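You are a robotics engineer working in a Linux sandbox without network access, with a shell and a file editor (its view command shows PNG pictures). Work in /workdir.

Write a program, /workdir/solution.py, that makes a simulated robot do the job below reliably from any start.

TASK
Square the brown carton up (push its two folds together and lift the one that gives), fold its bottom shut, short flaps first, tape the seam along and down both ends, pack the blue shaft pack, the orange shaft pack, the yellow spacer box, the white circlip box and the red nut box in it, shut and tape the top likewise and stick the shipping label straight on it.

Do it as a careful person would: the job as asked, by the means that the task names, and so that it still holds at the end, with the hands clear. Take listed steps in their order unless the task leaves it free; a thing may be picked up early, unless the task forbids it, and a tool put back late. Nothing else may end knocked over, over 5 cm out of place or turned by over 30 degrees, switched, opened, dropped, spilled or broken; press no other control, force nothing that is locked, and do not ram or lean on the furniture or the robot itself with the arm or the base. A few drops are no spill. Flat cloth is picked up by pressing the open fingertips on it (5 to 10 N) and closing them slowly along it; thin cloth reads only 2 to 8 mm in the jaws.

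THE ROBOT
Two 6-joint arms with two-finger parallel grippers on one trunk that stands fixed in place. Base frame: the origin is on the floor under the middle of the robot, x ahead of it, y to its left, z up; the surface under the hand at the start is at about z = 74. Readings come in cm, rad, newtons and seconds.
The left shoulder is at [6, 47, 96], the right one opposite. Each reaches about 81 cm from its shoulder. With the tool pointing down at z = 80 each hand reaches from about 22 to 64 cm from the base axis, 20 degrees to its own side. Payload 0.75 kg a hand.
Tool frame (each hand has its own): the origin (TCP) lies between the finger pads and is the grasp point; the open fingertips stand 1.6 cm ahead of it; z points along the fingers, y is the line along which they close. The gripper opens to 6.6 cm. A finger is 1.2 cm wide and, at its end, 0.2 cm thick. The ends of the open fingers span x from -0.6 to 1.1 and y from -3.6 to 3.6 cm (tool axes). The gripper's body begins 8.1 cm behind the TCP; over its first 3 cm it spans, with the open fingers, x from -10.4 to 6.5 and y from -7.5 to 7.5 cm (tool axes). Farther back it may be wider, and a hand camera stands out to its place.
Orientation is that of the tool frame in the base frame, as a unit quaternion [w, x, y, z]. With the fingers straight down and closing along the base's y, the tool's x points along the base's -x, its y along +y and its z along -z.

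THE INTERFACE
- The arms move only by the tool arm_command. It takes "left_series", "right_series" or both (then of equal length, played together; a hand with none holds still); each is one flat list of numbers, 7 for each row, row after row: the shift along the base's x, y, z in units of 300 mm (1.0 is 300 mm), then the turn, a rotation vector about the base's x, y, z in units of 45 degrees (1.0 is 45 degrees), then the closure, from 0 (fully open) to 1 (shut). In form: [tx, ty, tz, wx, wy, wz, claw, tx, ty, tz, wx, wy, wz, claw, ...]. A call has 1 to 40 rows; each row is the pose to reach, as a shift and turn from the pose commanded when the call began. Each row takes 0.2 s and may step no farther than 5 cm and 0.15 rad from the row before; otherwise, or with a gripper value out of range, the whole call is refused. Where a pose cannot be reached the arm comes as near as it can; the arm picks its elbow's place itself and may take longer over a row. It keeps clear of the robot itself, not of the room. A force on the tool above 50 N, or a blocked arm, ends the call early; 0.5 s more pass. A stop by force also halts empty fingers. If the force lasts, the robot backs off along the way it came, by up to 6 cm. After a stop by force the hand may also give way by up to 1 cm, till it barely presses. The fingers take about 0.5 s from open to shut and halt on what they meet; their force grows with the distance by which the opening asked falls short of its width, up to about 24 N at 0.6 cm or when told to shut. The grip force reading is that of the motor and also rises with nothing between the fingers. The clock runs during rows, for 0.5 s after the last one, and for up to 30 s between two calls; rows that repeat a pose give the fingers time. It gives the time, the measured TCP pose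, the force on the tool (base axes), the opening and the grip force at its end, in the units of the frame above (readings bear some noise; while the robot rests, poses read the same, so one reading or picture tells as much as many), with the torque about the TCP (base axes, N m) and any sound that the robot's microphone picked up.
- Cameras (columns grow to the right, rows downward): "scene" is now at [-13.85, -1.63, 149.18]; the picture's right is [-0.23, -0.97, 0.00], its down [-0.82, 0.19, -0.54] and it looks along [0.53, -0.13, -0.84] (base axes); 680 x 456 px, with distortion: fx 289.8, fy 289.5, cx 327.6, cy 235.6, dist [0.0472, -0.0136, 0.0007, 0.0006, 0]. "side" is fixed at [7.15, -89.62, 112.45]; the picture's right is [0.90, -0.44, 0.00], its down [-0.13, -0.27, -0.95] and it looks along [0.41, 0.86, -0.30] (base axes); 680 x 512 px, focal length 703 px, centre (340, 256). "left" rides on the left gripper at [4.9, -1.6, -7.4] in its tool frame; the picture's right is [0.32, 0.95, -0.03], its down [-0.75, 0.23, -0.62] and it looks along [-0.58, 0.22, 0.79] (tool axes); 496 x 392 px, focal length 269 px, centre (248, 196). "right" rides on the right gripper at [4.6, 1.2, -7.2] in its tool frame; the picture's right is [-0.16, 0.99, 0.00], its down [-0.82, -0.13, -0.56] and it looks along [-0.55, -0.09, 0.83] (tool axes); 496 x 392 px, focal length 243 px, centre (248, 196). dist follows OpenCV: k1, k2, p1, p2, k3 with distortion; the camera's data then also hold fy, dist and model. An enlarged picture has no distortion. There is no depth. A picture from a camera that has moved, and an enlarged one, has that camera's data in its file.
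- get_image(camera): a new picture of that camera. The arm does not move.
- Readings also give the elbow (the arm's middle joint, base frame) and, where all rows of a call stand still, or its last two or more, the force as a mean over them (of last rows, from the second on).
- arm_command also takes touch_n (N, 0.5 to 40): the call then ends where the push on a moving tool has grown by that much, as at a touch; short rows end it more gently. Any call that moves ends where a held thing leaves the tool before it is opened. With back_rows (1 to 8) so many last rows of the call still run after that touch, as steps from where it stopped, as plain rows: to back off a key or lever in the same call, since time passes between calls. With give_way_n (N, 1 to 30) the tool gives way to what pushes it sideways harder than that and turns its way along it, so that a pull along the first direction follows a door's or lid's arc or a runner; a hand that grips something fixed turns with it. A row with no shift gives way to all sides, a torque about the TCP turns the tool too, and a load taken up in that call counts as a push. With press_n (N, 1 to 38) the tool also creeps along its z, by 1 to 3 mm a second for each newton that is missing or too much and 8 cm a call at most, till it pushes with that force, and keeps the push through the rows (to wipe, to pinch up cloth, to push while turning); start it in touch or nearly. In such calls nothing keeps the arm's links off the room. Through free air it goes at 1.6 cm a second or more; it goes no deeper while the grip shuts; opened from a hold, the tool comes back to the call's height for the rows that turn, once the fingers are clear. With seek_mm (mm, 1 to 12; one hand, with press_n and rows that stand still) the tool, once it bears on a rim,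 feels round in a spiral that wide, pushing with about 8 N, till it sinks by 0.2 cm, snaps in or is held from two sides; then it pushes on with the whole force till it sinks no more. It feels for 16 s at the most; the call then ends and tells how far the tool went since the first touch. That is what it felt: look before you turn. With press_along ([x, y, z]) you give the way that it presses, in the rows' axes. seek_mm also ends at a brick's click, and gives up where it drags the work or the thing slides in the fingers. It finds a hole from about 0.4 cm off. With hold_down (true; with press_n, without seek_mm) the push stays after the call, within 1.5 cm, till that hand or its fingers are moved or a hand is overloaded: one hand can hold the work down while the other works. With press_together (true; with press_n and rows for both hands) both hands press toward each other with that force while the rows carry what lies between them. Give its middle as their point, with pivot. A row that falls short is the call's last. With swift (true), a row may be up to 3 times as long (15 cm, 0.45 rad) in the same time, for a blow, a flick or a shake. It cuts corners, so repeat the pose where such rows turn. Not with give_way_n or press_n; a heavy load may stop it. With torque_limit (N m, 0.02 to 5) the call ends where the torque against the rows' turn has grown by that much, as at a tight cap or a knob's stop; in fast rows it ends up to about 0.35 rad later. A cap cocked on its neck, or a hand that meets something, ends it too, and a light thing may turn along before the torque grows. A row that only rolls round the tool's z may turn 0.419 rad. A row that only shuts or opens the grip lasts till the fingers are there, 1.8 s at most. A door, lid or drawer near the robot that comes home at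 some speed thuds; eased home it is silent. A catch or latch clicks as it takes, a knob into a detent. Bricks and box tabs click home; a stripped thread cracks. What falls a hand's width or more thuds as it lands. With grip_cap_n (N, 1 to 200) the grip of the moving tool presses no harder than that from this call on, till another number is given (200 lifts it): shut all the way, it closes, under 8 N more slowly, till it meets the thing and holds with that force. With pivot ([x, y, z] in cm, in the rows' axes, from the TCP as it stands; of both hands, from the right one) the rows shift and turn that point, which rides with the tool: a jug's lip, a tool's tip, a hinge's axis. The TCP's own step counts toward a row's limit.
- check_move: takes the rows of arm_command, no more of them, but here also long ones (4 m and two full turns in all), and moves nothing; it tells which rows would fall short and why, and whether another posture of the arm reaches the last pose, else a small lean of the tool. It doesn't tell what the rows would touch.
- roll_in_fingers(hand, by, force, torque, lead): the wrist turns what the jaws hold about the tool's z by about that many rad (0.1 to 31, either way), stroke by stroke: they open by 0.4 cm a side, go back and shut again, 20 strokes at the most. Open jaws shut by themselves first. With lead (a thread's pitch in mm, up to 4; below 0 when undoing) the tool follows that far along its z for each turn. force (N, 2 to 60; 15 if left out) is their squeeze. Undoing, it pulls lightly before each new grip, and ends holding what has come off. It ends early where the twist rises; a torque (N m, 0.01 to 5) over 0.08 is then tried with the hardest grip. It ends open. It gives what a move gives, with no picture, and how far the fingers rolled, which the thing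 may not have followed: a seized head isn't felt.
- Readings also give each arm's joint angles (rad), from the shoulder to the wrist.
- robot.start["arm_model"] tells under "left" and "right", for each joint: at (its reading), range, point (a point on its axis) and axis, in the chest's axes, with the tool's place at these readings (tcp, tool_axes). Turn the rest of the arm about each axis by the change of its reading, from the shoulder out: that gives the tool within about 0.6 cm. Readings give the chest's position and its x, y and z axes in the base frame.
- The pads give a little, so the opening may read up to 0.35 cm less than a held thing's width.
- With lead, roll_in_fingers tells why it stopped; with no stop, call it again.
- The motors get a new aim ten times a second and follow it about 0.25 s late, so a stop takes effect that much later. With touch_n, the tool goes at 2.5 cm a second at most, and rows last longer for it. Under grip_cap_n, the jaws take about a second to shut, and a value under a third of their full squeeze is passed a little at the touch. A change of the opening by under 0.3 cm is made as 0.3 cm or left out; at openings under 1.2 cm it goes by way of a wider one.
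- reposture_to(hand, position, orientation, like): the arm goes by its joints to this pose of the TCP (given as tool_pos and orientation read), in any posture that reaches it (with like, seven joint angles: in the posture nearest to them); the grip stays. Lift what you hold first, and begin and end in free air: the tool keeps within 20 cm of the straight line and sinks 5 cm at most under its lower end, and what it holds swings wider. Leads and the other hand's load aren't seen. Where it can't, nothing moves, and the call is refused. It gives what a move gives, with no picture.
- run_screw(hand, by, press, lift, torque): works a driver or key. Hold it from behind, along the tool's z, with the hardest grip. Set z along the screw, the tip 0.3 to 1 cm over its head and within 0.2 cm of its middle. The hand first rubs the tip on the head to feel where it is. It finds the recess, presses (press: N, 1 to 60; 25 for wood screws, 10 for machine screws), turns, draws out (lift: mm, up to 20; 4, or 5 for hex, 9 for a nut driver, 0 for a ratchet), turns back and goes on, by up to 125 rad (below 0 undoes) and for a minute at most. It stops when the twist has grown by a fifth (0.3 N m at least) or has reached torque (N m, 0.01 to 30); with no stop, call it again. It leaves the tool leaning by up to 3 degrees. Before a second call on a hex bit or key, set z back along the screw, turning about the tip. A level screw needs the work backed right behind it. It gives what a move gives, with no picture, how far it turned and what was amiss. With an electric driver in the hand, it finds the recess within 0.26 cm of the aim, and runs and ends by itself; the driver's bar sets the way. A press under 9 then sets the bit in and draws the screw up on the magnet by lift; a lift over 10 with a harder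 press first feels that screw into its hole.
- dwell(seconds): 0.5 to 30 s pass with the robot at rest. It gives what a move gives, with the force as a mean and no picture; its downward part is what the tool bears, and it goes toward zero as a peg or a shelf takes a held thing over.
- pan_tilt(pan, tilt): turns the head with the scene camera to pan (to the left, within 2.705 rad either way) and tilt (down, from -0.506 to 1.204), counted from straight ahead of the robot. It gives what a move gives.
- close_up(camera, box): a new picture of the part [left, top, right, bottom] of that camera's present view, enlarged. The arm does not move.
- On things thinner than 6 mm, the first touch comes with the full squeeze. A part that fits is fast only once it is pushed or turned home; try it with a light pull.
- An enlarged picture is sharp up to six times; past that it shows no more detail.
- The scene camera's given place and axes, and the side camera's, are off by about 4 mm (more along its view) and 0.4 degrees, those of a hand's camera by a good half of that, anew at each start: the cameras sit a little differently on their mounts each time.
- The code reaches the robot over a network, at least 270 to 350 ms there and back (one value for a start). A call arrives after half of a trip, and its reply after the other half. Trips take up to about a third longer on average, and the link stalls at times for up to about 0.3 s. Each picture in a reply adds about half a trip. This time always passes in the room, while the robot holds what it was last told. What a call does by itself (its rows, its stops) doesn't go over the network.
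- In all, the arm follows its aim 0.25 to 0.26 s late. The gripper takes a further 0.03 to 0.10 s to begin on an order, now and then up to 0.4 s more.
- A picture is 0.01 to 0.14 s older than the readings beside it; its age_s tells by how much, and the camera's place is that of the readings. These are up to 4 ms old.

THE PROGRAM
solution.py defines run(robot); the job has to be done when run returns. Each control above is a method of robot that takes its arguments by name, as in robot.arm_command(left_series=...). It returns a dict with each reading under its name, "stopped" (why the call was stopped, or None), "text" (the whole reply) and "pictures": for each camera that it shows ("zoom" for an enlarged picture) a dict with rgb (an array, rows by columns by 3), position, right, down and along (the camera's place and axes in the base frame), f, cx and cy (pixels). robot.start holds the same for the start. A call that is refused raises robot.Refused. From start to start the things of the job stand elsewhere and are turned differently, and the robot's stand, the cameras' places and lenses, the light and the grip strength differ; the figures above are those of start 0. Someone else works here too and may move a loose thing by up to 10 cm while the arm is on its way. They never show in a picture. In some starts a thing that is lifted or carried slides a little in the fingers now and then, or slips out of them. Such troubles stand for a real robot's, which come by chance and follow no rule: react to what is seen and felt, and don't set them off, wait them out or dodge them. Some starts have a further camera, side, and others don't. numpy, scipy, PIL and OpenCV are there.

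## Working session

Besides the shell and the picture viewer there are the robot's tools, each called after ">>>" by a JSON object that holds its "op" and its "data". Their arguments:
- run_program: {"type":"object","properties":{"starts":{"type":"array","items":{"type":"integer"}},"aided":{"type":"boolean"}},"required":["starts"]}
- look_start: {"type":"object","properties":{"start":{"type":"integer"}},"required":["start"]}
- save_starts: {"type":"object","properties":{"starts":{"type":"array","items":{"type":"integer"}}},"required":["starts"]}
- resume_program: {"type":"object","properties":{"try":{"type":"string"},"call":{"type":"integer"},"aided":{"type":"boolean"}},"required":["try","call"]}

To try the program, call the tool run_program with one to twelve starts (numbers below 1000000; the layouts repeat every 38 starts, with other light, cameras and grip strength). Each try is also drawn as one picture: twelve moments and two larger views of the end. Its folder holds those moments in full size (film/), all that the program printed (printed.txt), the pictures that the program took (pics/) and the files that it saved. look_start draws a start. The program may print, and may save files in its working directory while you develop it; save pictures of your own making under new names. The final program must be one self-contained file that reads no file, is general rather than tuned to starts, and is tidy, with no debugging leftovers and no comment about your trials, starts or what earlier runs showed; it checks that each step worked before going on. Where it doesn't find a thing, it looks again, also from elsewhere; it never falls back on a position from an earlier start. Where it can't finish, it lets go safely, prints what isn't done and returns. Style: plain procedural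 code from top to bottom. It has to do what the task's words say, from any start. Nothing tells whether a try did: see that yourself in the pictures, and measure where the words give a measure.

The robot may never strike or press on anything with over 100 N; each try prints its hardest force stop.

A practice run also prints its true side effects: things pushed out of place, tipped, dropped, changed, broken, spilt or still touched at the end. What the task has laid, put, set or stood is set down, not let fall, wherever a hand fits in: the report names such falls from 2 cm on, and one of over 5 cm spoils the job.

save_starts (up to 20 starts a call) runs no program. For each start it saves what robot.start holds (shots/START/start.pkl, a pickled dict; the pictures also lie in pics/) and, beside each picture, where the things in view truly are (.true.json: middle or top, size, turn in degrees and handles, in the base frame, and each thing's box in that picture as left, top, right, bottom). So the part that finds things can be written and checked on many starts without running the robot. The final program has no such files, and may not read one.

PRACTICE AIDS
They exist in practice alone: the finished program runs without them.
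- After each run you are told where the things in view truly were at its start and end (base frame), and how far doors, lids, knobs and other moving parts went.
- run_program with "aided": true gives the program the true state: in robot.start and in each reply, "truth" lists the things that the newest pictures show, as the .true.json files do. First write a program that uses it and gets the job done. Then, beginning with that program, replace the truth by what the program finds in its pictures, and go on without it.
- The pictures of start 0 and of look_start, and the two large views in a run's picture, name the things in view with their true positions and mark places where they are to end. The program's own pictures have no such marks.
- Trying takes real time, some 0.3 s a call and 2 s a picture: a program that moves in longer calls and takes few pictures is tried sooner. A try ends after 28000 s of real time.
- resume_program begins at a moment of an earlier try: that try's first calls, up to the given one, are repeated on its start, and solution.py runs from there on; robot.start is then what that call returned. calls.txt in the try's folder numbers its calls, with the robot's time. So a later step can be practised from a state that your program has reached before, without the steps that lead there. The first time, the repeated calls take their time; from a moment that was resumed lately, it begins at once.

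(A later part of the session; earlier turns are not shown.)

```bash
cd /workdir && cp -r prog prog_117 && cat prog/a_core.py
```

```text
"""Squares a carton up, shuts and tapes its bottom, packs it, shuts and tapes its top, and labels it.

Lengths are in cm, forces in newtons and angles in degrees, but joint angles in rad.
A hand's pose is (point between the fingertips, tool axes as columns, opening).
A carton's axes are u (along it, toward the right arm), w (across it, away from the robot) and Z.
"""
import contextlib
import functools
import heapq
import itertools
import re

import cv2
import numpy as np
from scipy.optimize import least_squares
from scipy.spatial import cKDTree
from scipy.spatial.transform import Rotation

X, Y, Z = np.eye(3)
FLAT = np.array([1.0, 1.0, 0.0])
CUBE = np.array(list(itertools.product((-1.0, 1.0), repeat=3)))
HANDS = ("left", "right")
OTHER = {"left": "right", "right": "left"}
SIDE = {"left": 1.0, "right": -1.0}

link = {}     # the robot and its latest readings
arms = {}     # for each hand: where it was sent, how it is calibrated and what it holds
world = {}    # what has been found out about the workplace
things = {}   # where each thing was last seen, as a block: (middle, axes, half sizes)
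solids = {}   # what the arms keep clear of: name -> list of blocks


class Trouble(Exception):
    """A step did not work out."""


# ------------------------------------------------------------------ geometry

def unit(v):
    return np.asarray(v, float) / np.linalg.norm(v, axis=-1, keepdims=True)


def length(v):
    return np.linalg.norm(v, axis=-1)


def cos_sin(angle):
    return np.cos(np.radians(angle)), np.sin(np.radians(angle))


def matrix_of(rotation_vector):
    return Rotation.from_rotvec(rotation_vector).as_matrix()


def vector_of(rotation_matrix):
    return Rotation.from_matrix(rotation_matrix).as_rotvec()


def turn(axis, angle):
    return matrix_of(unit(axis) * np.radians(angle))


def angle_between(a, b):
    """Angle in rad between two sets of axes."""
    return np.arccos(np.clip(((a * b).sum((-1, -2)) - 1) / 2, -1, 1))


def heading(yaw):
    return np.array([*cos_sin(yaw), 0.0])


def yaw_of(direction):
    return np.degrees(np.arctan2(direction[1], direction[0]))


def corners_of(middle, axes, half):
    return middle + CUBE * half @ axes.T


def shift_between(block, other):
    """How far the corner of a block that moves most is from its place in the other."""
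    return length(corners_of(*block) - corners_of(*other)).max()


def in_frame(frame, tip, fingers, opening):
    """A pose that is given in the own frame of a thing."""
    return frame[0] + frame[1] @ tip, frame[1] @ fingers, opening


def lean(toward, angle):
    """Straight down, swung toward a level direction."""
    c, s = cos_sin(angle)
    return s * unit(toward) - c * Z


def tool(z, x=None, y=None):
    """Tool axes with the fingers along z and with x or y as near as can be to the one given."""
    z = unit(z)
    x = unit(np.cross(y, z) if x is None else x - z * (z @ x))
    return np.column_stack([x, np.cross(z, x), z])


# ------------------------------------------------------------------ the arms' model

UPPER_ARM, FOREARM, ELBOW_KINK = 30.59, 30.0, 0.196
TCP_TO_TIP = np.array([0.25, 0.0, 1.6])
WRIST_TO_TIP = TCP_TO_TIP + 19.97 * Z
FULL_OPENING = 6.6
JOINT_LOW = np.array([-3.054, -1.815, 0.58, -3.054, -1.832, -3.054])
JOINT_HIGH = np.array([3.054, 1.221, 3.0, 3.054, 2.199, 3.054])
JOINT_STIFFNESS = np.array([200.0, 250.0, 420.0, 110.0, 200.0, 20.0])
LOAD_FRICTION = np.array([0, 0.52, 0, 0, 0, 0])
AS_BUILT = np.zeros(11)   # a calibration: six joint offsets, the shoulder's shift and its tilt

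# Balls (x, y, z from the fingertips, radius) that fill a finger and the rest of the left hand.
FINGER_BALLS = np.array([[0, 0.2, -0.4, 0.45], [0, 0.6, -2.6, 1.0], [-0.2, 1.1, -5.2, 1.7], [-0.2, 1.2, -7.8, 2.2]])
HAND_BALLS = np.array([[x, y, -11.0, 1.35] for x in (-2.2, 1.8) for y in (-6.2, -4.1, -1.6, 1.6, 4.1, 6.2)] + [[-0.2, y, -11.0, 1.35] for y in (-6.2, 6.2)]
                      + [[4.6, -1.2, -9.6, 1.6], [-9.3, 0, -13.2, 3.0], [-4.5, 0, -15.5, 3.0],
                         [0, 0, -14.5, 3.3], [0, 0, -18.0, 3.3], [0, 0, -21.6, 3.5]])
FOREARM_BALLS = np.array([[0.22, 5.0], [0.45, 3.5], [0.65, 3.0], [0.82, 3.0], [1.0, 4.0]])   # share of the way to the elbow, radius


def shoulder(hand):
    return np.array([6.0, 47.0 * SIDE[hand], 96.0])


def joint_turn(axis, angles):
    i, j = (axis + 1) % 3, (axis + 2) % 3
    m = np.zeros(np.shape(angles) + (3, 3))
    m[..., axis, axis] = 1
    m[..., i, i] = m[..., j, j] = np.cos(angles)
    m[..., j, i] = np.sin(angles)
    m[..., i, j] = -m[..., j, i]
    return m


def arm_points(hand, joints, calibration=None):
    """Fingertip point, tool axes, wrist and elbow for one posture or for rows of postures."""
    cal = arms[hand]["calibration"] if calibration is None else calibration
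    q = np.moveaxis(joints + cal[:6], -1, 0)
    waist = matrix_of([cal[9], cal[10], 0]) @ joint_turn(2, -SIDE[hand] * q[0])
    elbow = shoulder(hand) + cal[6:9] + (waist @ joint_turn(1, q[1] + ELBOW_KINK))[..., 2] * UPPER_ARM
    forearm = waist @ joint_turn(1, q[1] + q[2])
    wrist = elbow + forearm[..., 2] * FOREARM
    axes = forearm @ joint_turn(2, -SIDE[hand] * q[3]) @ joint_turn(1, q[4]) @ joint_turn(2, -SIDE[hand] * q[5])
    return wrist + axes @ WRIST_TO_TIP, axes, wrist, elbow


def postures_for(hand, tips, axes):
    """Both wrist postures for each of n poses (n, 2, 6); too far a pose gives a straight elbow."""
    cal, sign = arms[hand]["calibration"], -SIDE[hand]
    base = matrix_of([cal[9], cal[10], 0])
    out = (tips - axes @ WRIST_TO_TIP - shoulder(hand) - cal[6:9]) @ base
    reach = np.clip(length(out), 1.0, UPPER_ARM + FOREARM - 1e-6)
    azimuth, slope = np.arctan2(out[:, 1], out[:, 0]), np.arctan2(length(out[:, :2]), out[:, 2])
    upper = slope - np.arccos((UPPER_ARM ** 2 + reach ** 2 - FOREARM ** 2) / (2 * UPPER_ARM * reach)) - ELBOW_KINK
    fore = slope + np.arccos((FOREARM ** 2 + reach ** 2 - UPPER_ARM ** 2) / (2 * FOREARM * reach))
    m = np.swapaxes(base @ joint_turn(2, azimuth) @ joint_turn(1, fore), 1, 2) @ axes
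    both = [[sign * azimuth, upper, fore - upper, sign * np.arctan2(flip * m[:, 1, 2], flip * m[:, 0, 2]),
             flip * np.arccos(np.clip(m[:, 2, 2], -1, 1)), sign * np.arctan2(flip * m[:, 2, 1], -flip * m[:, 2, 0])]
            for flip in (1, -1)]
    return (np.moveaxis(np.array(both), -1, 0) - cal[:6] + np.pi) % (2 * np.pi) - np.pi


def joint_margin(joints):
    return np.minimum(joints - JOINT_LOW, JOINT_HIGH - joints).min(-1)


def point_rates(hand, joints, offset):
    """A point that rides on the tool, and how far it goes per rad of each joint (n, 3, 6)."""
    tips, axes = arm_points(hand, joints[:, None] + 1e-5 * np.eye(7, 6))[:2]
    points = tips + axes @ offset
    return points[:, 6], np.swapaxes(points[:, :6] - points[:, 6:], 1, 2) / 1e-5


def arm_balls(hand, joints, opening, loaded=True):
    """Middles (n, k, 3) and radii (k) of balls that fill the hand, what it holds and the forearm."""
    tips, axes, wrist, elbow = arm_points(hand, joints)
    balls = np.vstack([FINGER_BALLS, FINGER_BALLS * [1, -1, 1, 1], HAND_BALLS * [1, SIDE[hand], 1, 1]] + [arms[hand]["load"]] * loaded)
    spread = np.outer(np.r_[[0.5] * 4, [-0.5] * 4, np.zeros(len(balls) - 8)], Y)
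    on_hand = tips[:, None] + (balls[:, :3] + np.reshape(opening, (-1, 1, 1)) * spread) @ np.swapaxes(axes, 1, 2)
    on_forearm = wrist[:, None] + FOREARM_BALLS[:, :1] * (elbow - wrist)[:, None]
    return np.concatenate([on_hand, on_forearm], 1), np.r_[balls[:, 3], FOREARM_BALLS[:, 1]]


def gaps_to(points, blocks):
    """For each block, how far each of the points is from it; below zero inside."""
    middles, axes, halves = (np.array(part, float) for part in zip(*blocks))
    beyond = np.abs(np.swapaxes(axes, 1, 2) @ (np.reshape(points, (-1, 3)).T - middles[..., None])) - halves[..., None]
    return np.sqrt((np.maximum(beyond, 0) ** 2).sum(1)) + np.minimum(beyond.max(1), 0)


def gap_to(points, blocks):
    """How far each point is from the nearest of the blocks."""
    return gaps_to(points, blocks).min(0).reshape(np.shape(points)[:-1]) if blocks else np.full(np.shape(points)[:-1], np.inf)


def all_but(*names):
    return [block for name in solids if name not in names for block in solids[name]]


def strength_to_spare(hand, tips, axes, weight):
    """How many kg cm more the shoulder could raise."""
    tips = tips - shoulder(hand)
    wrist = tips - axes @ WRIST_TO_TIP
    elbow_out = length(wrist * FLAT) / 2 - wrist[..., 2] * np.sqrt(np.abs((UPPER_ARM / length(wrist)) ** 2 - 0.25))
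    return 126 - 0.83 * elbow_out - length((0.89 * wrist + (0.36 + 0.136 * weight) * tips) * FLAT)


def clearance(hand, joints, opening, ignore=()):
    """For each posture, the least gap between the arm and the table, the robot and all solids."""
    points, radii = arm_balls(hand, joints, opening)
    x, y, z = np.moveaxis(points, -1, 0)
    platform = np.hypot(np.maximum(x - 18, 0), np.maximum(z - 83.5, 0))
    turrets = np.hypot(np.maximum(np.hypot(x - 6, np.abs(y) - 47) - 8.7, 0), np.maximum(z - 98, 0))
    gaps = [platform - 1.2, turrets - 1.2, gap_to(points, all_but(*ignore))]
    if "table" not in ignore:
        gaps.append(z - world["table"])
    if OTHER[hand] not in ignore:
        other = arms[OTHER[hand]]
        others, other_radii = arm_balls(OTHER[hand], other["joints"][None], other["opening"])
        squares = (points ** 2).sum(-1)[..., None] + (others[0] ** 2).sum(-1) - 2 * points @ others[0].T
        gaps.append((np.sqrt(np.abs(squares)) - other_radii).min(-1))
    return (np.min(gaps, 0) - radii).min(-1)


def strength_along(hand, joints):
    """The least strength that the shoulder has to spare wherever it rises on a way. Its friction helps it to hold and to lower far more."""
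    rising = joints[1:][np.diff(joints[:, 1]) < -0.002]
    return strength_to_spare(hand, *arm_points(hand, rising)[:2], arms[hand]["weight"]).min(initial=99)


# ------------------------------------------------------------------ talking to the robot

def ask(control, **arguments):
    try:
        reply = getattr(link["robot"], control)(**arguments)
    except link["robot"].Refused as refusal:
        note("REFUSED", control, str(refusal))  # dev
        raise Trouble(str(refusal)) from refusal
    dev_reply(control, reply)  # dev
    if "left_tool_pos" in reply:
        link["readings"] = {key: value for key, value in reply.items() if key.startswith(HANDS)}
    return reply


def reading(hand, name):
    return np.array(link["readings"][f"{hand}_{name}"], float)


def joints_now(hand):
    return np.delete(reading(hand, "joint angles"), 2)


def pose_now(hand):
    return arm_points(hand, joints_now(hand))[:2]


def pose_sent(hand):
    return (*arm_points(hand, arms[hand]["joints"])[:2], arms[hand]["opening"])


def as_command(hand, joints):
    """The TCP pose that the robot has to be told in order to aim its motors at these joint angles."""
    tips, axes = arm_points(hand, joints, AS_BUILT)[:2]
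    return tips - axes @ TCP_TO_TIP, axes


def joint_lag(hand, joints, way):
    """How far weight and friction leave each joint from its aim, by the way (-1 to 1) that it last turned."""
    levers = -point_rates(hand, np.atleast_2d(joints), -15 * Z)[1][:, 2].reshape(joints.shape)
    falling = [3.5, 4.2, 11.6, 5.7, 6.4, 3.3] + levers * [0, 0.86, 0.12, 1.3, 0.6, 0]
    rising = [-3.9, -9.3, -7.7, -4.4, -4.6, -4.3] + levers * [0, 0.27, 0.13, 1.2, 0.5, 0]
    return (falling * (1 - way) + rising * (1 + way)) / 2000


def restate_command(hand):
    """Makes the commanded pose known exactly, as it is not after a stop, and tells whether that worked."""
    arm = arms[hand]
    aim = arm["joints"] - joint_lag(hand, arm["joints"], arm["way"])
    point, axes = as_command(hand, aim)
    try:
        reply = ask("reposture_to", hand=hand, position=point.tolist(), like=np.insert(aim, 2, 0).tolist(),
                    orientation=np.roll(Rotation.from_matrix(axes).as_quat(), 1).tolist())
    except Trouble:
        return False
    arm.update(aim=aim, exact=True)
    if reply["stopped"]:
        for each in HANDS:
            take_stock(each)
    return arm["exact"]


def take_stock(hand):
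    """After a stop both arms are told to stay where they are."""
    joints, way = joints_now(hand), np.zeros(6)
    arms[hand].update(joints=joints, way=way, push=np.zeros(3), exact=False, aim=joints - joint_lag(hand, joints, way))


def between(rows, places):
    """Rows read off at fractional row numbers."""
    low = np.minimum(places.astype(int), len(rows) - 2)
    share = (places - low).reshape((-1,) + (1,) * (rows.ndim - 1))
    return rows[low] * (1 - share) + rows[low + 1] * share


def split_steps(sizes):
    """Fractional row numbers that cut each step into as many parts as its size asks for."""
    return np.concatenate([[0.0]] + [k + np.arange(1, n + 1) / n for k, n in enumerate(sizes.astype(int) + 1)])


def keep_point_straight(hand, joints, places):
    """In-between postures whose first three joints keep the hand's working point on its straight line."""
    offset = arms[hand]["working point"]
    wanted = between(point_rates(hand, joints, offset)[0], places)
    joints = between(joints, places)
    for _ in range(5):
        points, rates = point_rates(hand, joints, offset)
        rates_t = np.swapaxes(rates[..., :3], 1, 2)
        joints[:, :3] += np.linalg.solve(rates_t @ rates[..., :3] + np.eye(3), rates_t @ (wanted - points)[..., None])[..., 0]
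    return joints


def motor_rows(hand, joints, openings, push):
    """Rows of: motor aims, joints, ways of turning, push and opening."""
    arm = arms[hand]
    ways = [arm["way"]]
    for change in np.diff(joints, axis=0):
        ways.append(np.clip(ways[-1] + change / 0.003, -1, 1))
    pushes = np.linspace(arm["push"], arm["push"] if push is None else push, len(joints))
    torques = arm["weight"] * point_rates(hand, joints, arm["weight point"])[1][:, 2] * (1 - LOAD_FRICTION * ways)
    torques += np.einsum("ni,nij->nj", pushes, point_rates(hand, joints, arm["working point"])[1])
    bend = torques / 100 / JOINT_STIFFNESS
    return np.column_stack([joints - joint_lag(hand, joints, np.array(ways)) + bend, joints, ways, pushes, openings])


def as_series(hand, rows):
    """Motor rows as the robot wants them: shifts and turns from the present command, and closures."""
    (point, start), (points, axes) = as_command(hand, arms[hand]["aim"]), as_command(hand, rows[:, :6])
    return np.column_stack([(points - point) / 30, vector_of(axes @ start.T) / (np.pi / 4), np.clip(1 - rows[:, 21] / FULL_OPENING, 0, 1)])


def follow(paths, push=None, **options):
    """Takes the arms along {hand: (rows of joints, openings)}, which begin where they stand.

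    push is {hand: force}: what the hand is to exert by the end, and from then on.
    """
    places = split_steps(np.max([np.abs(np.diff(joints, axis=0)).max(1) for joints, _ in paths.values()], 0) / 0.13)
    rows = {hand: motor_rows(hand, keep_point_straight(hand, joints, places), between(openings, places), (push or {}).get(hand))
            for hand, (joints, openings) in paths.items()}
    sizes = []
    for hand in paths:
        rows[hand][0, :6] = arms[hand]["aim"]
        points, axes = as_command(hand, rows[hand][:, :6])
        sizes += [length(np.diff(points, axis=0)) / 4.6, angle_between(axes[1:], axes[:-1]) / 0.14]
    places = split_steps(np.max(sizes, 0))[1:]
    rows = {hand: between(rows[hand], places) for hand in paths}
    done = 0
    while done < len(places):
        tables = {hand: as_series(hand, rows[hand][done:done + 40]) for hand in paths}
        within_half_turn = np.all([length(table[:, 3:6]) < 3.7 for table in tables.values()], 0)
        count = int(np.append(within_half_turn, False).argmin())
        reply = ask("arm_command", **{f"{hand}_series": tables[hand][:count].ravel().tolist() for hand in paths}, **options)
        stop = reply["stopped"] or " ".join(re.findall(r"\w+ hand out of reach.*", reply["text"]))
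        nearest = sum(np.abs(rows[hand][done:done + count, 6:12] - joints_now(hand)).sum(1) for hand in paths).argmin()
        count = min([count] + [max(int(row), nearest + 1) for row in re.findall(r"in row (\d+)", stop)])
        done += count
        for hand in paths:
            row = rows[hand][done - 1]
            arms[hand].update(aim=row[:6], joints=row[6:12], way=row[12:18], push=row[18:21], opening=row[21])
            dev_moved(hand, row, stop, options)  # dev
        if stop:
            return go_on_after(stop, {hand: rows[hand][done - 1:] for hand in paths}, options)
    for hand in paths:
        note_wrist_posture(hand)


def note_wrist_posture(hand):
    """A wrist may come out of its stretched posture on the other side than planned."""
    arm, astray = arms[hand], (joints_now(hand) - arms[hand]["joints"]) * [0, 0, 0, 1, 0, 1]
    if abs(astray[3]) > np.pi / 2:
        note("FLIPPED", hand)  # dev
        arm.update({key: arm[key] * [1, 1, 1, 1, -1, 1] + np.pi * np.sign(astray) for key in ("joints", "aim")})


def go_on_after(stop, rows, options):
    """Takes up the remaining rows after a harmless stop: a wrist hangs in its stretched posture, or a flap has left the fingers.

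    After any other, only a hand that had no part in it takes up its push again.
    """
    named, sent = [hand for hand in HANDS if f"{hand} hand" in stop], {hand: dict(arms[hand]) for hand in HANDS}
    if "out of reach" in stop:
        failed = reset = [hand for hand in named if abs(joints_now(hand)[4]) > 0.15 or not restate_command(hand)]
    else:
        failed, reset = [hand for hand in named if "left the tool" not in stop or arms[hand]["holds"]], HANDS
    for hand in reset:
        take_stock(hand)
    if resumed := [hand for hand in reset if not failed or hand not in (*rows, *failed)]:
        follow({hand: (np.array([arms[hand]["joints"], sent[hand]["joints"]]), np.full(2, sent[hand]["opening"])) for hand in resumed},
               {hand: sent[hand]["push"] for hand in resumed})
    if failed:
        raise Trouble(stop)
    if paths := {hand: (rest[:, 6:12], rest[:, 21]) for hand, rest in rows.items() if len(rest) > 1}:
        follow(paths, {hand: rest[-1, 18:21] for hand, rest in rows.items()}, **options)


# ------------------------------------------------------------------ moving

def waypoints(routes, step=2.0, swing=7.0):
    """Cuts {hand: poses} into equally many short steps: {hand: (points, axes, openings)}."""
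    counts = [max(max(length(poses[k + 1][0] - poses[k][0]) / step, np.degrees(angle_between(poses[k + 1][1], poses[k][1])) / swing)
                  for poses in routes.values()) for k in range(len(next(iter(routes.values()))) - 1)]
    places = split_steps(np.array(counts) * 0.999)
    low = np.minimum(places.astype(int), len(counts) - 1)
    cut = {}
    for hand, poses in routes.items():
        points, axes, openings = (np.array(part, float) for part in zip(*poses))
        turns = vector_of(axes[1:] @ np.swapaxes(axes[:-1], 1, 2))
        cut[hand] = (between(points, places), matrix_of(turns[low] * (places - low)[:, None]) @ axes[low], between(openings, places))
    return cut


def joint_path(hand, points, axes, start=None, slack=6.0):
    """The smoothest rows of joints through the waypoints, or None.

    The wrist may change over to its other posture where that turns the tool off its course by less than slack.
    """
    options = postures_for(hand, points, axes)
    margins = joint_margin(options)
    unfit = np.where(margins < 0.015, np.inf, np.maximum(0.15 - margins, 0))
    if np.isinf(unfit[1:].min(1)).any():
        return None
    before, after = options[:-1, :, None], options[1:, None]
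    halfway = arm_points(hand, (before + after) / 2)[1]
    off = np.degrees(angle_between(halfway, axes[:-1, None, None]) + angle_between(halfway, axes[1:, None, None])
                     - angle_between(axes[:-1], axes[1:])[:, None, None]) / 2
    steps = np.where(off > slack, np.inf, np.abs(after - before).sum(-1) + 0.2 * off)
    if start is None:
        total = unfit[0] + 0.2 * np.abs(options[0] - arms[hand]["joints"]).sum(-1)
    else:
        total = np.where(np.arange(2) == np.abs(options[0] - start).sum(-1).argmin(), 0.0, np.inf)
    came_from = []
    for k in range(len(steps)):
        sums = total[:, None] + steps[k]
        came_from.append(sums.argmin(0))
        total = sums.min(0) + unfit[k + 1]
    if np.isinf(total.min()):
        return None
    choices = [total.argmin()]
    for origin in came_from[::-1]:
        choices.append(origin[choices[-1]])
    joints = options[np.arange(len(options)), choices[::-1]]
    if start is not None:
        joints[0] = start
    return joints


def room_along(hand, poses, ignore=(), slack=6.0):
    """The least gap that the arm would have, to things or to its joints' ends, on straight lines through the poses; -99 if it cannot follow them."""
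    points, axes, openings = waypoints({hand: poses + poses[-1:]}, 3.0, 10.0)[hand]
    joints = joint_path(hand, points, axes, slack=slack)
    return -99.0 if joints is None else np.minimum(clearance(hand, joints, openings, ignore), 12 * joint_margin(joints) - 0.5).min()


def most_room(hand, options, route, ignore=(), enough=1.5):
    """The first of the options whose route(*option) leaves the arm enough room, or else the one that leaves most: (room, option)."""
    rooms = []
    for option in options:
        rooms.append((room_along(hand, route(*option), ignore), option))
        if rooms[-1][0] >= enough:
            break
    return max(rooms, key=lambda pair: pair[0])


def roomiest(hand, options, route, ignore=()):
    room, option = most_room(hand, options, route, ignore)
    note("roomiest", hand, room, option)  # dev
    if room < -1:
        raise Trouble(f"the {hand} hand has no room")
    return option


def eased_path(hand, points, axes, start, slack):
    """Rows of joints through the waypoints. Where the arm does not quite reach, the tool leans or rolls by a few degrees."""
    across = unit(np.cross(points - shoulder(hand), Z))
    eased = np.array([matrix_of(np.radians(angle) * axis) @ axes
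                      for angle in sorted(np.arange(-8, 8.1, 0.5), key=abs) for axis in (across, axes[..., 2])])
    margins = np.array([joint_margin(postures_for(hand, points, each)) for each in eased])
    for leeway, postures in itertools.product((slack, 2.5 * slack), ([0, 1], [0], [1])):
        least = np.argmax(margins[..., postures].max(-1) > 0.02, 0)
        joints = joint_path(hand, points, eased[least, np.arange(len(points))], start, leeway)
        if joints is not None:
            if leeway > slack or least[1:].any(): note("EASED", hand, leeway, postures, least.max() / 8)  # dev
            return joints
    dev_unreachable(hand, (points, axes))  # dev
    raise Trouble(f"the {hand} arm does not reach")


def move(step=2.0, swing=7.0, hold=0, slack=6.0, push=None, options=None, **goals):
    """Straight moves of one hand or both through lists of poses, step cm and swing degrees to a row at most."""
    routes = {hand: [pose_sent(hand)] + poses for hand, poses in goals.items()}
    longest = max(map(len, routes.values())) + hold
    cut = waypoints({hand: poses + poses[-1:] * (longest - len(poses)) for hand, poses in routes.items()}, step, swing)
    paths = {hand: (eased_path(hand, points, axes, arms[hand]["joints"], slack), openings) for hand, (points, axes, openings) in cut.items()}
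    follow(paths, push, **(options or {}))


def shifted(hand, shift, opening=None):
    """The pose that a hand was sent to, shifted."""
    point, axes, present = pose_sent(hand)
    return point + shift, axes, present if opening is None else opening


def withdraw(hand, far):
    """Moves a hand up and out, by the way that leaves it most room."""
    back = -pose_sent(hand)[1][:, 2]
    ways = [unit(way) for way in (back + Z, Z, back + 0.2 * Z, Z + 0.5 * X, Z + unit(shoulder(hand) - pose_sent(hand)[0]))]
    way = max(ways, key=lambda way: sum(min(room_along(hand, [shifted(hand, gone * way)]), gone / 2) for gone in np.linspace(1, far, 4)))
    move(step=1, **{hand: [shifted(hand, far * way)]})


def set_jaws(opening, hands, squeeze=200):
    rows = 5 if squeeze < 24 else 3
    move(hold=rows, options={"grip_cap_n": squeeze}, **{hand: [shifted(hand, 0, opening)] for hand in hands})


def exert(**pushes):
    """Lets hands that touch something push on it with these forces."""
    move(hold=4, push=pushes, **{hand: [pose_sent(hand)] for hand in pushes})


def joint_line(corners, step):
    corners = np.array(corners)
    return between(corners, split_steps(np.abs(np.diff(corners, axis=0) * [1.5, 1.5, 1.2, 1, 1, 1]).max(1) / step))


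def raised(hand, joints, up, back):
    """A posture with the wrist higher and nearer to the shoulder, and the hand turned much as before."""
    tip, axes, wrist, _ = arm_points(hand, joints)
    options = postures_for(hand, (tip + up * Z - back * unit((wrist - shoulder(hand)) * FLAT))[None], axes[None])[0]
    return np.clip(options[np.abs(options - joints).sum(1).argmin()], JOINT_LOW + 0.05, JOINT_HIGH - 0.05)


def free_way(hand, goal, opening):
    """Rows of joints through free air to a posture, by way of one or two higher ones where something is in between."""
    start, chance = arms[hand]["joints"], np.random.default_rng(0)
    ends, candidates = clearance(hand, np.array([start, goal]), opening), [[start, goal]]
    for size in np.linspace(6, 30, 150):
        first, second = (raised(hand, end, *chance.uniform([0, -0.3], 1) * size) for end in (start, goal))
        middle = raised(hand, start + (goal - start) * chance.uniform(0, 1, 6), *chance.uniform([0, -0.5], 1) * size)
        candidates += [[start, middle, goal], [start, first, second, goal], [start, first, middle, second, goal]]
    candidates.sort(key=lambda corners: np.abs(np.diff(corners, axis=0)).max(1).sum())

    def keeps_clear(joints):
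        gone = np.r_[0, np.cumsum(np.abs(np.diff(joints, axis=0)).max(1))]
        near_ends = np.minimum(ends[0] + 4 * gone, ends[1] + 4 * (gone[-1] - gone))
        return (clearance(hand, joints, opening) >= np.minimum(wanted, near_ends - dip)).all()

    for wanted, dip, strength in ((2.4, 0.2, 0), (1.2, 0.2, -3), (0.6, 0.9, -5.4)):
        for corners in candidates:
            joints = joint_line(corners, 0.12)
            if keeps_clear(joints) and keeps_clear(joint_line(corners, 0.025)) and (not arms[hand]["weight"] or strength_along(hand, joints) > strength):
                gaps, strides = clearance(hand, joints, opening), length(np.diff(arm_points(hand, joints)[0], axis=0))
                return between(joints, split_steps(strides / np.maximum(np.minimum(gaps[:-1], gaps[1:]) / 2, 1.5)))
    note("no way", hand, start, goal, ends)  # dev
    raise Trouble(f"the {hand} arm finds no free way")


def travel_to_posture(hand, goal, opening):
    """Goes through free air to a posture; once more if the wrist has ended the other way round."""
    arm = arms[hand]
    for _ in range(3):
        if np.allclose(arm["joints"], goal, atol=1e-3) and np.isclose(arm["opening"], opening):
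            return
        if not arm["exact"] and clearance(hand, arm["joints"][None], arm["opening"])[0] > 2.5:
            restate_command(hand)
        joints = free_way(hand, goal, max(opening, arm["opening"]))
        follow({hand: (joints, np.interp(np.arange(len(joints)), [0, min(4, len(joints) - 1)], [arm["opening"], opening]))})
        if not arm["exact"] or np.abs(joints_now(hand) - arm["joints"]).max() > (0.5 if arm["weight"] else 0.07):
            restate_command(hand)


def travel(hand, poses, slack=6.0):
    """Goes through free air to the first pose, in a posture from which the others can be followed."""
    points, axes, _ = waypoints({hand: poses + poses[-1:]}, 3.0, 10.0)[hand]
    travel_to_posture(hand, eased_path(hand, points, axes, None, slack)[0], poses[0][2])


def park(hand):
    """Takes an arm out of the scene camera's view of the table."""
    travel_to_posture(hand, np.array([-0.25, -0.5, 1.75, 0.0, 1.3, 0.0]), arms[hand]["opening"])


def let_go_of_load(hand):
    arms[hand].update({"holds": None, "load": np.zeros((0, 4)), "working point": np.zeros(3), "weight point": np.zeros(3), "weight": 0.0})


def wake_up(robot):
    for table in (link, arms, world, things, solids):
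        table.clear()
    link.update(robot=robot, readings={key: value for key, value in robot.start.items() if key.startswith(HANDS)})
    world.update({"table": 74.0, "table felt": False, "camera": np.zeros(6), "casts": {}, "packed": {}, "corner angle": 2.0,
                  "upper flaps": OPEN, "lower flaps": OPEN, "weights": dict(LIKELY_WEIGHTS)})
    for hand in HANDS:
        arms[hand] = {"calibration": AS_BUILT, "opening": FULL_OPENING}
        let_go_of_load(hand)
        take_stock(hand)
        restate_command(hand)
    for hand in HANDS:
        park(hand)
```

```bash
cd /workdir && cat prog/b_look.py prog/d_things.py prog/i_take.py
```

```text
# ------------------------------------------------------------------ cameras

def as_view(picture, camera):
    """A picture with its camera's place and axes (columns: right, down, along) as reported."""
    return {"rgb": np.ascontiguousarray(picture["rgb"], np.uint8), "camera": camera,
            "place": np.array(picture["position"], float),
            "axes": np.array([picture["right"], picture["down"], picture["along"]], float).T,
            "focal": np.array([picture["f"], picture.get("fy", picture["f"])], float),
            "centre": np.array([picture["cx"], picture["cy"]], float) - 0.5,
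            "dist": picture.get("dist", [0] * 5), "joints": {hand: joints_now(hand) for hand in HANDS},
            "openings": {hand: float(reading(hand, "width")) for hand in HANDS}}


def camera_pose(view, correction=None):
    """Where a view's camera is, and its axes, by the calibration."""
    hand = view["camera"]
    if hand in HANDS:
        tip, axes = arm_points(hand, view["joints"][hand])[:2]
        read_tip, read_axes = arm_points(hand, view["joints"][hand], AS_BUILT)[:2]
        return tip + axes @ read_axes.T @ (view["place"] - read_tip), axes @ read_axes.T @ view["axes"]
    correction = world["camera"] if correction is None else correction
    return view["place"] + correction[:3], matrix_of(correction[3:]) @ view["axes"]


def project(view, points, pose=None):
    """Pixels (column, row) of points, and their depths."""
    place, axes = pose or camera_pose(view)
    local = (points - place) @ axes
    depth = np.maximum(local[..., 2], 0.5)
    x, y = local[..., 0] / depth, local[..., 1] / depth
    k1, k2, p1, p2, k3 = view["dist"]
    r2 = np.minimum(x * x + y * y, 2.5)
    radial = 1 + r2 * (k1 + r2 * (k2 + r2 * k3))
    bent = np.stack([x * radial + 2 * p1 * x * y + p2 * (r2 + 2 * x * x), y * radial + p1 * (r2 + 2 * y * y) + 2 * p2 * x * y], -1)
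    return bent * view["focal"] + view["centre"], depth


def look(camera):
    view = as_view(ask("get_image", camera=camera)["pictures"][camera], camera)
    if camera == "scene":
        world["overview"] = dict(view, rgb=None, shape=view["rgb"].shape)
    return view


def look_closely(points, border):
    """An enlarged scene picture that takes in the points and a border round them."""
    overview = world["overview"]
    size = np.array(overview["shape"][1::-1], float)
    pixels, depths = project(overview, np.reshape(points, (-1, 3)))
    span = np.ptp(pixels, axis=0) + 2 * border * overview["focal"] / depths.min()
    span = size * np.clip((span / size).max(), 1 / 6, 1)
    corner = np.clip((pixels.min(0) + pixels.max(0) - span) / 2, 0, size - span)
    box = [int(round(value)) for value in (*corner, *(corner + span))]
    return as_view(ask("close_up", camera="scene", box=box)["pictures"]["zoom"], "scene")
# ------------------------------------------------------------------ finding the things

PACKS = ("blue shaft pack", "orange shaft pack")
BOXES = ("yellow spacer box", "white circlip box", "red nut box")
CARTON, GUN, LABEL = "brown carton", "red tape gun", "white shipping label"
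HALF_SIZES = {**dict.fromkeys(PACKS, (12.3, 1.5, 1.4)), **dict.fromkeys(BOXES, (3.72, 2.5, 1.87)),
              CARTON: (21.5, 13.1, 0.77), GUN: (15.35, 6.25, 2.9), LABEL: (5.7, 3.8, 0.01)}
FEEDER_HEIGHT = 7.5
WORK_AREA = (np.array([49.0, -14.0, 78.0]), np.eye(3), np.array([30.0, 72.0, 9.0]))
HALF_LENGTH, HALF_WIDTH, BOARD, FLAP = 13.5, 8.0, 0.4, 8.0   # the carton's inside, its board and its flaps
HINGE_HEIGHTS = (5.1, 4.7, 5.1, 4.7)                         # above the walls' middle: near, right, far and left flap
OPEN, SHUT = (0, 0, 0, 0), (90, 90, 90, 90)                  # the angles of these flaps
SPREAD, HALF_OPEN = (-15, -15, -15, -15), (34, 86, 34, 86)
MAT = 0.2
GUN_HUB = np.array([3.55, 1.0, 0.0])


def carton_blocks(middle, axes, upper, lower, corner_angle=90.0):
    """Each wall with its upper and its lower flap; upper and lower give the flaps' angles."""
    slant, blocks = heading(corner_angle), []
    for k, (along, hinge) in enumerate(zip((X, slant, -X, -slant), HINGE_HEIGHTS)):
        half, out = (HALF_LENGTH, HALF_WIDTH)[k % 2], np.array([along[1], -along[0], 0])
        centre = (-HALF_WIDTH * slant, HALF_LENGTH * X, HALF_WIDTH * slant, -HALF_LENGTH * X)[k] + BOARD / 2 * out
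        blocks.append((centre, [along, out, Z], [half, BOARD / 2, hinge]))
        for up, angle in ((Z, upper[k]), (-Z, lower[k])):
            c, s = cos_sin(angle)
            blocks.append((centre + hinge * up + (FLAP / 2 - 0.1) * (c * up - s * out), [along, c * out + s * up, c * up - s * out],
                           [half - 0.3, BOARD / 2, FLAP / 2 + 0.1]))
    return [(middle + axes @ centre, axes @ np.transpose(rows), np.array(half)) for centre, rows, half in blocks]


def as_parts(blocks):
    return [corners_of(*block) for block in blocks]


def gun_blocks(middle, axes):
    """The tape gun's handle, head and roll. Its x points to its head."""
    blocks = [([-8.85, -1.7, 0], 0, [6.45, 1.2, 1.7]), ([12, -3.6, 0], 0, [3.7, 2.8, 2.9])]
    blocks += [(GUN_HUB, yaw, [5.4, 2.2, 2.9]) for yaw in (0, 45, 90, 135)]
    return [(middle + axes @ centre, axes @ turn(Z, yaw), np.array(half)) for centre, yaw, half in blocks]


def gun_parts(middle, axes):
    """The tape gun's red parts: its handle and the hub of its roll."""
    rim = np.array([heading(angle) for angle in range(0, 360, 20)])
    handle = [[x, -1.7 + i * y, j * z] for x in (-15.3, -2.4) for y, z in ((1.05, 1.3), (0.6, 1.75)) for i in (-1, 1) for j in (-1, 1)]
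    return [middle + np.array(part) @ axes.T for part in (handle, GUN_HUB + 2.45 * Z + 3.75 * rim)]


def as_block(name, numbers):
    """Middle, axes and half sizes of a thing on the table, from its x, y, yaw, scale and extra height."""
    x, y, yaw, scale, lift = numbers
    half = scale * np.array(HALF_SIZES[name])
    return np.array([x, y, world["table"] + lift + (FEEDER_HEIGHT if name == LABEL else half[2])]), turn(Z, yaw), half


def looks_of(name, block):
    """The shapes that a thing's colour may take. Of a white box, any side may be as dark as the table."""
    middle, axes, _ = block
    corners = corners_of(*block)
    if name == CARTON:
        return [as_parts(carton_blocks(middle, axes @ turn(X, 90), OPEN, OPEN, 2.0))]
    if name == GUN:
        return [gun_parts(middle, axes)]
    if name == "white circlip box":
        return [[corners[[1, 3, 5, 7] + feet]] for feet in ([0, 2, 4, 6], [], [0, 2], [0, 4])]
    return [[corners]]


def may_be_at(name, spot):
    """Whether a spot is in the work area, on the table, and not far from where the thing was."""
    areas = [WORK_AREA, world.get("table top", WORK_AREA)]
    return gaps_to(spot, areas).max() <= 0 and (name not in things or gap_to(spot, [things[name]]) < 30)


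def share_around(contour, mask, hidden):
    """How much of a narrow band round a patch belongs to the mask."""
    patch = cv2.drawContours(np.zeros_like(mask), [contour], -1, 1, -1)
    band = cv2.dilate(patch, np.ones((11, 11), np.uint8)) > cv2.dilate(patch, np.ones((5, 5), np.uint8))
    return mask[band & ~hidden].sum() / (band.sum() + 1)


def sightings(name, view):
    """Fits of a thing to each patch of its colour in the work area: (merit, agreement, share seen, numbers)."""
    hidden = hidden_part(view, as_parts(solids.get(CARTON, []) if name != CARTON else []))
    spread = np.array([3, 3, 30, 0.03 if name in BOXES else 1e-4, 1e-4 if world["table felt"] else 1.0])
    anchor = np.vstack(looks_of(name, as_block(name, [0, 0, 0, 1, 0]))[0][:1 if name == GUN else None]).mean(0)
    others = [block for other in PACKS + BOXES + (LABEL,) if other != name for block in solids.get(other, [])]
    brown = colour_masks(view, "brown")[0]
    for mask in colour_masks(view, name.split()[0]):
        edges = edge_pixels(mask, hidden)
        for contour in cv2.findContours(mask, cv2.RETR_EXTERNAL, cv2.CHAIN_APPROX_SIMPLE)[0]:
            if cv2.contourArea(contour) < 100:
                continue
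            spot = point_at(view, np.array(cv2.minAreaRect(contour)[0]), anchor[2])
            area = cv2.contourArea(cv2.convexHull(contour)) / pixels_per_cm(view, spot) ** 2
            sight = spot + np.outer([0, 1.5, 3], unit(camera_pose(view)[0] - spot))
            if not 5 < area < 12 * np.prod(HALF_SIZES[name][:2]) or not may_be_at(name, spot) or gap_to(sight, others).min() < 0.3:
                continue
            if "white" in name and share_around(contour, brown, hidden) > 0.55:   # a label on one of the leaflet's cartons
                continue
            guesses = [[*(spot - turn(Z, yaw) @ anchor)[:2], yaw, 1, 0] for yaw in range(-180, 180, 12)]
            if name in things and gap_to(spot, [things[name]]) < 1:
                guesses.append([*things[name][0][:2], yaw_of(things[name][1][:, 0]), 1, 0])
            for k in range(len(looks_of(name, as_block(name, guesses[0])))):
                numbers, agreement, seen = fit_outline(view, edges, hidden, lambda n: looks_of(name, as_block(name, n))[k], guesses, spread)
                if abs(numbers[3] - 1) < 0.125:
                    yield agreement ** 2 * seen * area ** 0.15, agreement, seen, numbers


def note_place(name, block):
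    """Notes where a thing is. With the label go the space under its free end, the feeder and its peeling bar."""
    things[name] = middle, axes, half = block
    solids[name] = gun_blocks(middle, axes) if name == GUN else [block]
    if name == LABEL:
        parts = [(-1.4 * Z, half + 1.4 * Z), ([3, 0, -FEEDER_HEIGHT / 2], [5.5, 5.9, FEEDER_HEIGHT / 2]), ([-2.5, 0, -1], [1, 5.2, 1])]
        solids[name] = [(middle + axes @ centre, axes, np.array(size)) for centre, size in parts]


def outline_of(block):
    middle, axes, half = block
    return middle + np.array([[x, y, 0] for x in np.linspace(-1, 1, 2 + int(half[0])) for y in (-1, 0, 1)]) * half @ axes.T


def gap_to_others(name, block):
    return gap_to(outline_of(block), all_but(name)).min()


def spotted(name, view, least_seen):
    """Looks for a thing in one view and, if enough of its outline shows, notes where it is."""
    fits = [fit for fit in sightings(name, view) if fit[1] > 0.7 and fit[2] > least_seen]
    dev_view("spot_" + name.split()[0] + name.split()[-1], view)  # dev
    if not fits:
        note("not spotted", name, view["camera"])  # dev
        return False
    numbers = max(fits, key=lambda fit: fit[0])[3]
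    if name != GUN and heading(numbers[2]) @ (X if name == LABEL else -Y) < 0:
        numbers[2] += 180
    note_place(name, as_block(name, numbers))
    dev_spotted(name, view, max(fits, key=lambda fit: fit[0])[1:])  # dev
    return True


def confirmed(name, view):
    """Whether a view shows a thing about where it is thought to be. If so, its place is corrected."""
    middle, axes, half = things[name]

    def block(numbers):
        return middle + axes @ numbers[:3], axes @ turn(Z, numbers[3]), half

    hidden = hidden_part(view, as_parts(solids[CARTON]) if name != CARTON else ())
    end_on = name in PACKS and view["camera"] in HANDS   # such a view tells little about the place along the pack
    guesses, spread = [[way, 0, 0, 0] for way in ((0,) if end_on else (0, 3, -3, 6, -6, 9, -9))], [0.06 if end_on else 0.7, 0.7, 0.03, 4]
    numbers, agreement, seen = max((best_fit(view, name.split()[0], hidden, lambda n: looks_of(name, block(n))[k], guesses, spread)
                                    for k in range(len(looks_of(name, things[name])))), key=lambda fit: fit[1])
    dev_view("conf_" + name.split()[0] + name.split()[-1], view, parts=looks_of(name, block(numbers))[0])  # dev
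    if agreement < 0.7 or seen < (0.2 if agreement > 0.9 else 0.3) or length(numbers[:2]) > 1.8 or abs(numbers[3]) > 10:
        note("not confirmed", name, view["camera"], numbers, agreement, seen)  # dev
        return False
    note_place(name, block(numbers * [1, 1, 0, 1]))
    dev_spotted(name, view, (agreement, seen))  # dev
    return True


def look_around(pan=-0.15):
    """Turns the head to the work area and gives views of its left, middle and right part."""
    ask("pan_tilt", pan=pan, tilt=0.85)
    look("scene")
    middle, axes, half = WORK_AREA
    return [look_closely(corners_of(middle + y * Y, axes, [half[0] - 4, half[1] - 42, 0]), 0) for y in (0, 40, -40)]


def searched_out(name, views):
    """Looks closely at the likeliest patches in wide views until one of them is the thing."""
    fits = sorted((fit for view in views for fit in sightings(name, view)), key=lambda fit: -fit[0])
    tried = []
    for block in (as_block(name, fit[3]) for fit in fits):
        if len(tried) < 4 and all(length(block[0] - place) > 6 for place in tried):
            tried.append(block[0])
            if spotted(name, look_closely(corners_of(*block), 5), 0.6):
                return True
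    return False


def peek(hand, target):
    """Brings a hand's camera above a point and gives its view, or None where the arm cannot get there."""
    away = unit((target - shoulder(hand)) * FLAT)
    for back, height, angle in itertools.product((4, 10, 16), (20, 27), (-15, 0, 15)):
        pose = (target - back * away + height * Z, tool(lean(away, angle), x=-away), FULL_OPENING)
        if room_along(hand, [pose]) > 3:
            travel(hand, [pose])
            return look(hand)
    return None


def find(name):
    """Finds a thing on the table, where it was last seen or elsewhere, and gives its middle, axes and half sizes."""
    if name in things:
        view = look_closely(corners_of(*things[name]), 5)
        if spotted(name, view, 0.6) or confirmed(name, view):
            return things[name]
    free_hands = [hand for hand in HANDS if not arms[hand]["holds"]]
    spots = [things[name][0]] if name in things else []
    for pan in (-0.15, 0.1):
        for spot in spots:
            hand = min(free_hands, key=lambda hand: length(spot - shoulder(hand)))
            view = peek(hand, spot)
            if view and spotted(name, view, 0.5):
                return things[name]
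        for hand in free_hands:
            park(hand)
        if searched_out(name, look_around(pan)):
            return things[name]
        spots = [np.array([x, y, world["table"]]) for y in (35, 8, -18, -45) for x in (32, 60)]
    raise Trouble(f"the {name} is not to be found")
# ------------------------------------------------------------------ taking things and setting them down

GUN_GRIP, GUN_ROLLER, GUN_HANDLE = np.array([-3.3, -1.7, -1.4]), np.array([14.5, -5.15, 0.0]), 2.4
GUN_SLANT = 38   # leaning so, the fingers lie along enough of the handle to hold it against the roller's push
GUN_SLANTS, GUN_SWIVELS = range(GUN_SLANT, -15, -6), (0, 7, -7)
LIKELY_WEIGHTS = {**dict.fromkeys(PACKS, 5.5), **dict(zip(BOXES, (3.0, 1.6, 3.0))), GUN: 3.5, LABEL: 0.0}


def check_unmoved(hand, name):
    """Looks at a thing from the hand that is about to take it. Where two sightings differ by little, their mean is taken."""
    before, view = things[name][0], look(hand)
    if not (confirmed(name, view) or confirmed(name, look_closely(corners_of(*things[name]), 5))):
        spotted(name, view, 0.8)
        raise Trouble(f"the {name} was moved")
    middle, axes, half = things[name]
    if length(middle - before) < 0.9:
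        note_place(name, ((middle + before) / 2, axes, half))


def come_around(hand, name, route):
    """Takes a hand through the first two poses of route() to a thing, and watches on the way that this stays where it is."""
    travel(hand, route())
    for last in (False, True):
        check_unmoved(hand, name)
        move(**{hand: route()[1:2]})
        as_seen = things[name]
        if last or confirmed(name, look(hand)):
            return note_place(name, as_seen)
        note("NEAR", name)  # dev
        move(**{hand: route()[:1]})


def gripped(hand, name):
    width = GUN_HANDLE if name == GUN else 2 * things[name][2][1]
    return -1.0 < reading(hand, "width") - width < 1.4


def balls_of(blocks):
    """Rows of x, y, z and radius of balls that fill the blocks."""
    return np.array([[*(middle + way * axes[:, 0]), length(half[1:])] for middle, axes, half in blocks
                     for way in np.linspace(-1, 1, int(half[0] / half[1]) + 1) * (half[0] - half[1])])


def note_grip(hand, name, frame):
    """Notes that a hand holds a thing whose middle and axes are now as the frame gives them."""
    (tip, fingers), (middle, axes) = pose_now(hand), frame[:2]
    balls = balls_of(gun_blocks(middle, axes) if name == GUN else [(middle, axes, things[name][2])])
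    balls[:, :3] = (balls[:, :3] - tip) @ fingers
    arms[hand].update({"holds": name, "grip": ((tip - middle) @ axes, axes.T @ fingers), "load": balls, "weight": world["weights"][name],
                       "weight point": (middle - tip) @ fingers, "working point": (middle + axes @ GUN_ROLLER * (name == GUN) - tip) @ fingers})
    solids.pop(name, None)


def squeeze(hand, name):
    """Shuts the jaws as hard as a thing needs it. The grip for a heavy box would dent a light one."""
    set_jaws(0, [hand], float(np.clip(3.3 * world["weights"][name], 8, 17)) if name in BOXES else 20 if name in PACKS else 200)


def close_on(hand, name):
    """Shuts the jaws on a thing, which squares itself up between them."""
    if pose_now(hand)[0][2] > pose_sent(hand)[0][2] + 0.8:
        raise Trouble(f"the fingers do not get round the {name}")
    squeeze(hand, name)
    show("grip " + name, [hand])  # dev
    if not gripped(hand, name):
        raise Trouble(f"the {name} is not in the jaws")
    (tip, fingers), (middle, axes, _) = pose_now(hand), things[name]
    squared = matrix_of(np.cross(axes[:, 1], fingers[:, 1]) * np.sign(axes[:, 1] @ fingers[:, 1])) @ axes
    offset = (tip - middle) @ axes * [1, 0, 1] + GUN_GRIP * Y * (name == GUN)
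    note_grip(hand, name, (tip - squared @ offset, squared))
    things[name], arms[hand]["first grip"] = lying_under(name, carried_frame(hand)), arms[hand]["grip"]


def reach_round(hand, name, route):
    """Brings the open jaws round a thing. route() gives the poses that lead there, from where the thing was last seen."""
    come_around(hand, name, lambda: route() + [(route()[-1][0] + 5 * Z, *route()[-1][1:])])
    move(step=0.7, hold=1, **{hand: route()[2:]})


def rise(hand, up):
    """Raises a hand slowly and gives the height at which it comes to rest."""
    move(step=0.5, hold=2, **{hand: [shifted(hand, up * Z)]})
    return reading(hand, "tool_pos")[2]


def weigh(hand, name, sag):
    """Notes a box as heavier, and grips it harder, if the hand has come to rest lower with it than without it."""
    levers = point_rates(hand, arms[hand]["joints"][None], np.zeros(3))[1][0, 2]
    give = (levers ** 2 * (1 + LOAD_FRICTION) / JOINT_STIFFNESS).sum() / 100
    arms[hand]["weight"] = world["weights"][name] = arms[hand]["weight"] + np.clip(0.75 * sag / give, 0, 0.75 * LIKELY_WEIGHTS[name])
    note("weighed", name, sag / give, world["weights"][name])  # dev
    squeeze(hand, name)


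def take(hand, name, route):
    """Grips a thing and lifts it."""
    def lift(up):
        height = rise(hand, up)
        show("trial" if up == 2 else "lifted", [hand])  # dev
        if pose_now(hand)[0][2] < pose_sent(hand)[0][2] - 1.2:
            spare = strength_to_spare(hand, *pose_now(hand), arms[hand]["weight"])
            world["weights"][name] += 0.8 + np.clip(spare / 7, 0, 0.8 if name in PACKS else 2)
            move(step=0.5, **{hand: [on_table]})
            raise Trouble(f"the {name} is too heavy at this reach")
        return height

    reach_round(hand, name, route)
    heights_when_empty = [rise(hand, up) for up in (2, -2) if name in BOXES]
    close_on(hand, name)
    on_table, height = pose_sent(hand), lift(2)
    if name in BOXES:
        weigh(hand, name, heights_when_empty[0] - height)
    lift(8 if name == GUN else 3)
    if not gripped(hand, name):
        raise Trouble(f"the {name} has slipped out")


def holding_at(hand, frame):
    """The pose that brings what a hand holds to this middle and these axes."""
    return in_frame(frame, *arms[hand]["grip"], arms[hand]["opening"])


def carried_frame(hand):
    (tip, fingers), (offset, grip) = pose_now(hand), arms[hand]["grip"]
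    return tip - fingers @ grip.T @ offset, fingers @ grip.T


def lying_under(name, frame):
    """A thing as it would lie on the table right under this middle and these axes."""
    return frame[0] * FLAT + things[name][0][2] * Z, turn(Z, yaw_of(frame[1][:, 0])), things[name][2]


def see_in_hand(hand):
    """Corrects the noted grip by a picture, since a thing may slide or swing between the pads."""
    name, (middle, axes), grip = arms[hand]["holds"], carried_frame(hand), arms[hand]["grip"][0]
    if not gripped(hand, name):
        raise Trouble(f"the {name} has slipped out")

    def block(numbers):
        turned = axes @ matrix_of(np.radians(numbers[3:]))
        return middle + axes @ (grip + numbers[:3]) - turned @ grip, turned, things[name][2]

    def shape(numbers):
        return looks_of(name, block(numbers))[0]

    guesses = [np.array([0, 0, 0, 0, swing, 0]) for swing in (0, 6, -6, 12, -12, 18, -18, 25, -25, 33, -33)]
    view = look_closely(np.vstack(shape(guesses[0])), 5)
    hidden = hidden_part(view, as_parts(solids[CARTON]) if middle[2] < things[CARTON][0][2] + 5 else ())
    numbers, agreement, seen = best_fit(view, name.split()[0], hidden, shape, guesses, [0.5, 0.1, 0.4, 2, 8, 4 if name == GUN else 0.5])
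    dev_view("held", view, parts=shape(numbers)); note("in hand", name, numbers, agreement, seen, dev_off(name, block(numbers)))  # dev
    if agreement > 0.65 and seen > 0.25:
        note_grip(hand, name, block(numbers))


def put_down(hand, block):
    """Sets what a hand holds on the table, to lie like this block. The table rights a gun that has tilted in the jaws."""
    if arms[hand]["holds"] == GUN:
        arms[hand]["grip"] = arms[hand]["first grip"]
    route = [holding_at(hand, (block[0] + up * Z, block[1])) for up in (10 if arms[hand]["holds"] == GUN else 5, 3, 0)]
    travel(hand, route)
    move(step=1, **{hand: route[1:2]})
    move(step=0.5, hold=1, **{hand: route[2:]})
    leave(hand, block)


def leave(hand, block):
    note_place(arms[hand]["holds"], block)
    release(hand, FULL_OPENING)
    withdraw(hand, 7)


def release(hand, opening):
    let_go_of_load(hand)
    move(hold=1, **{hand: [pose_sent(hand)]})
    set_jaws(opening, [hand])
```

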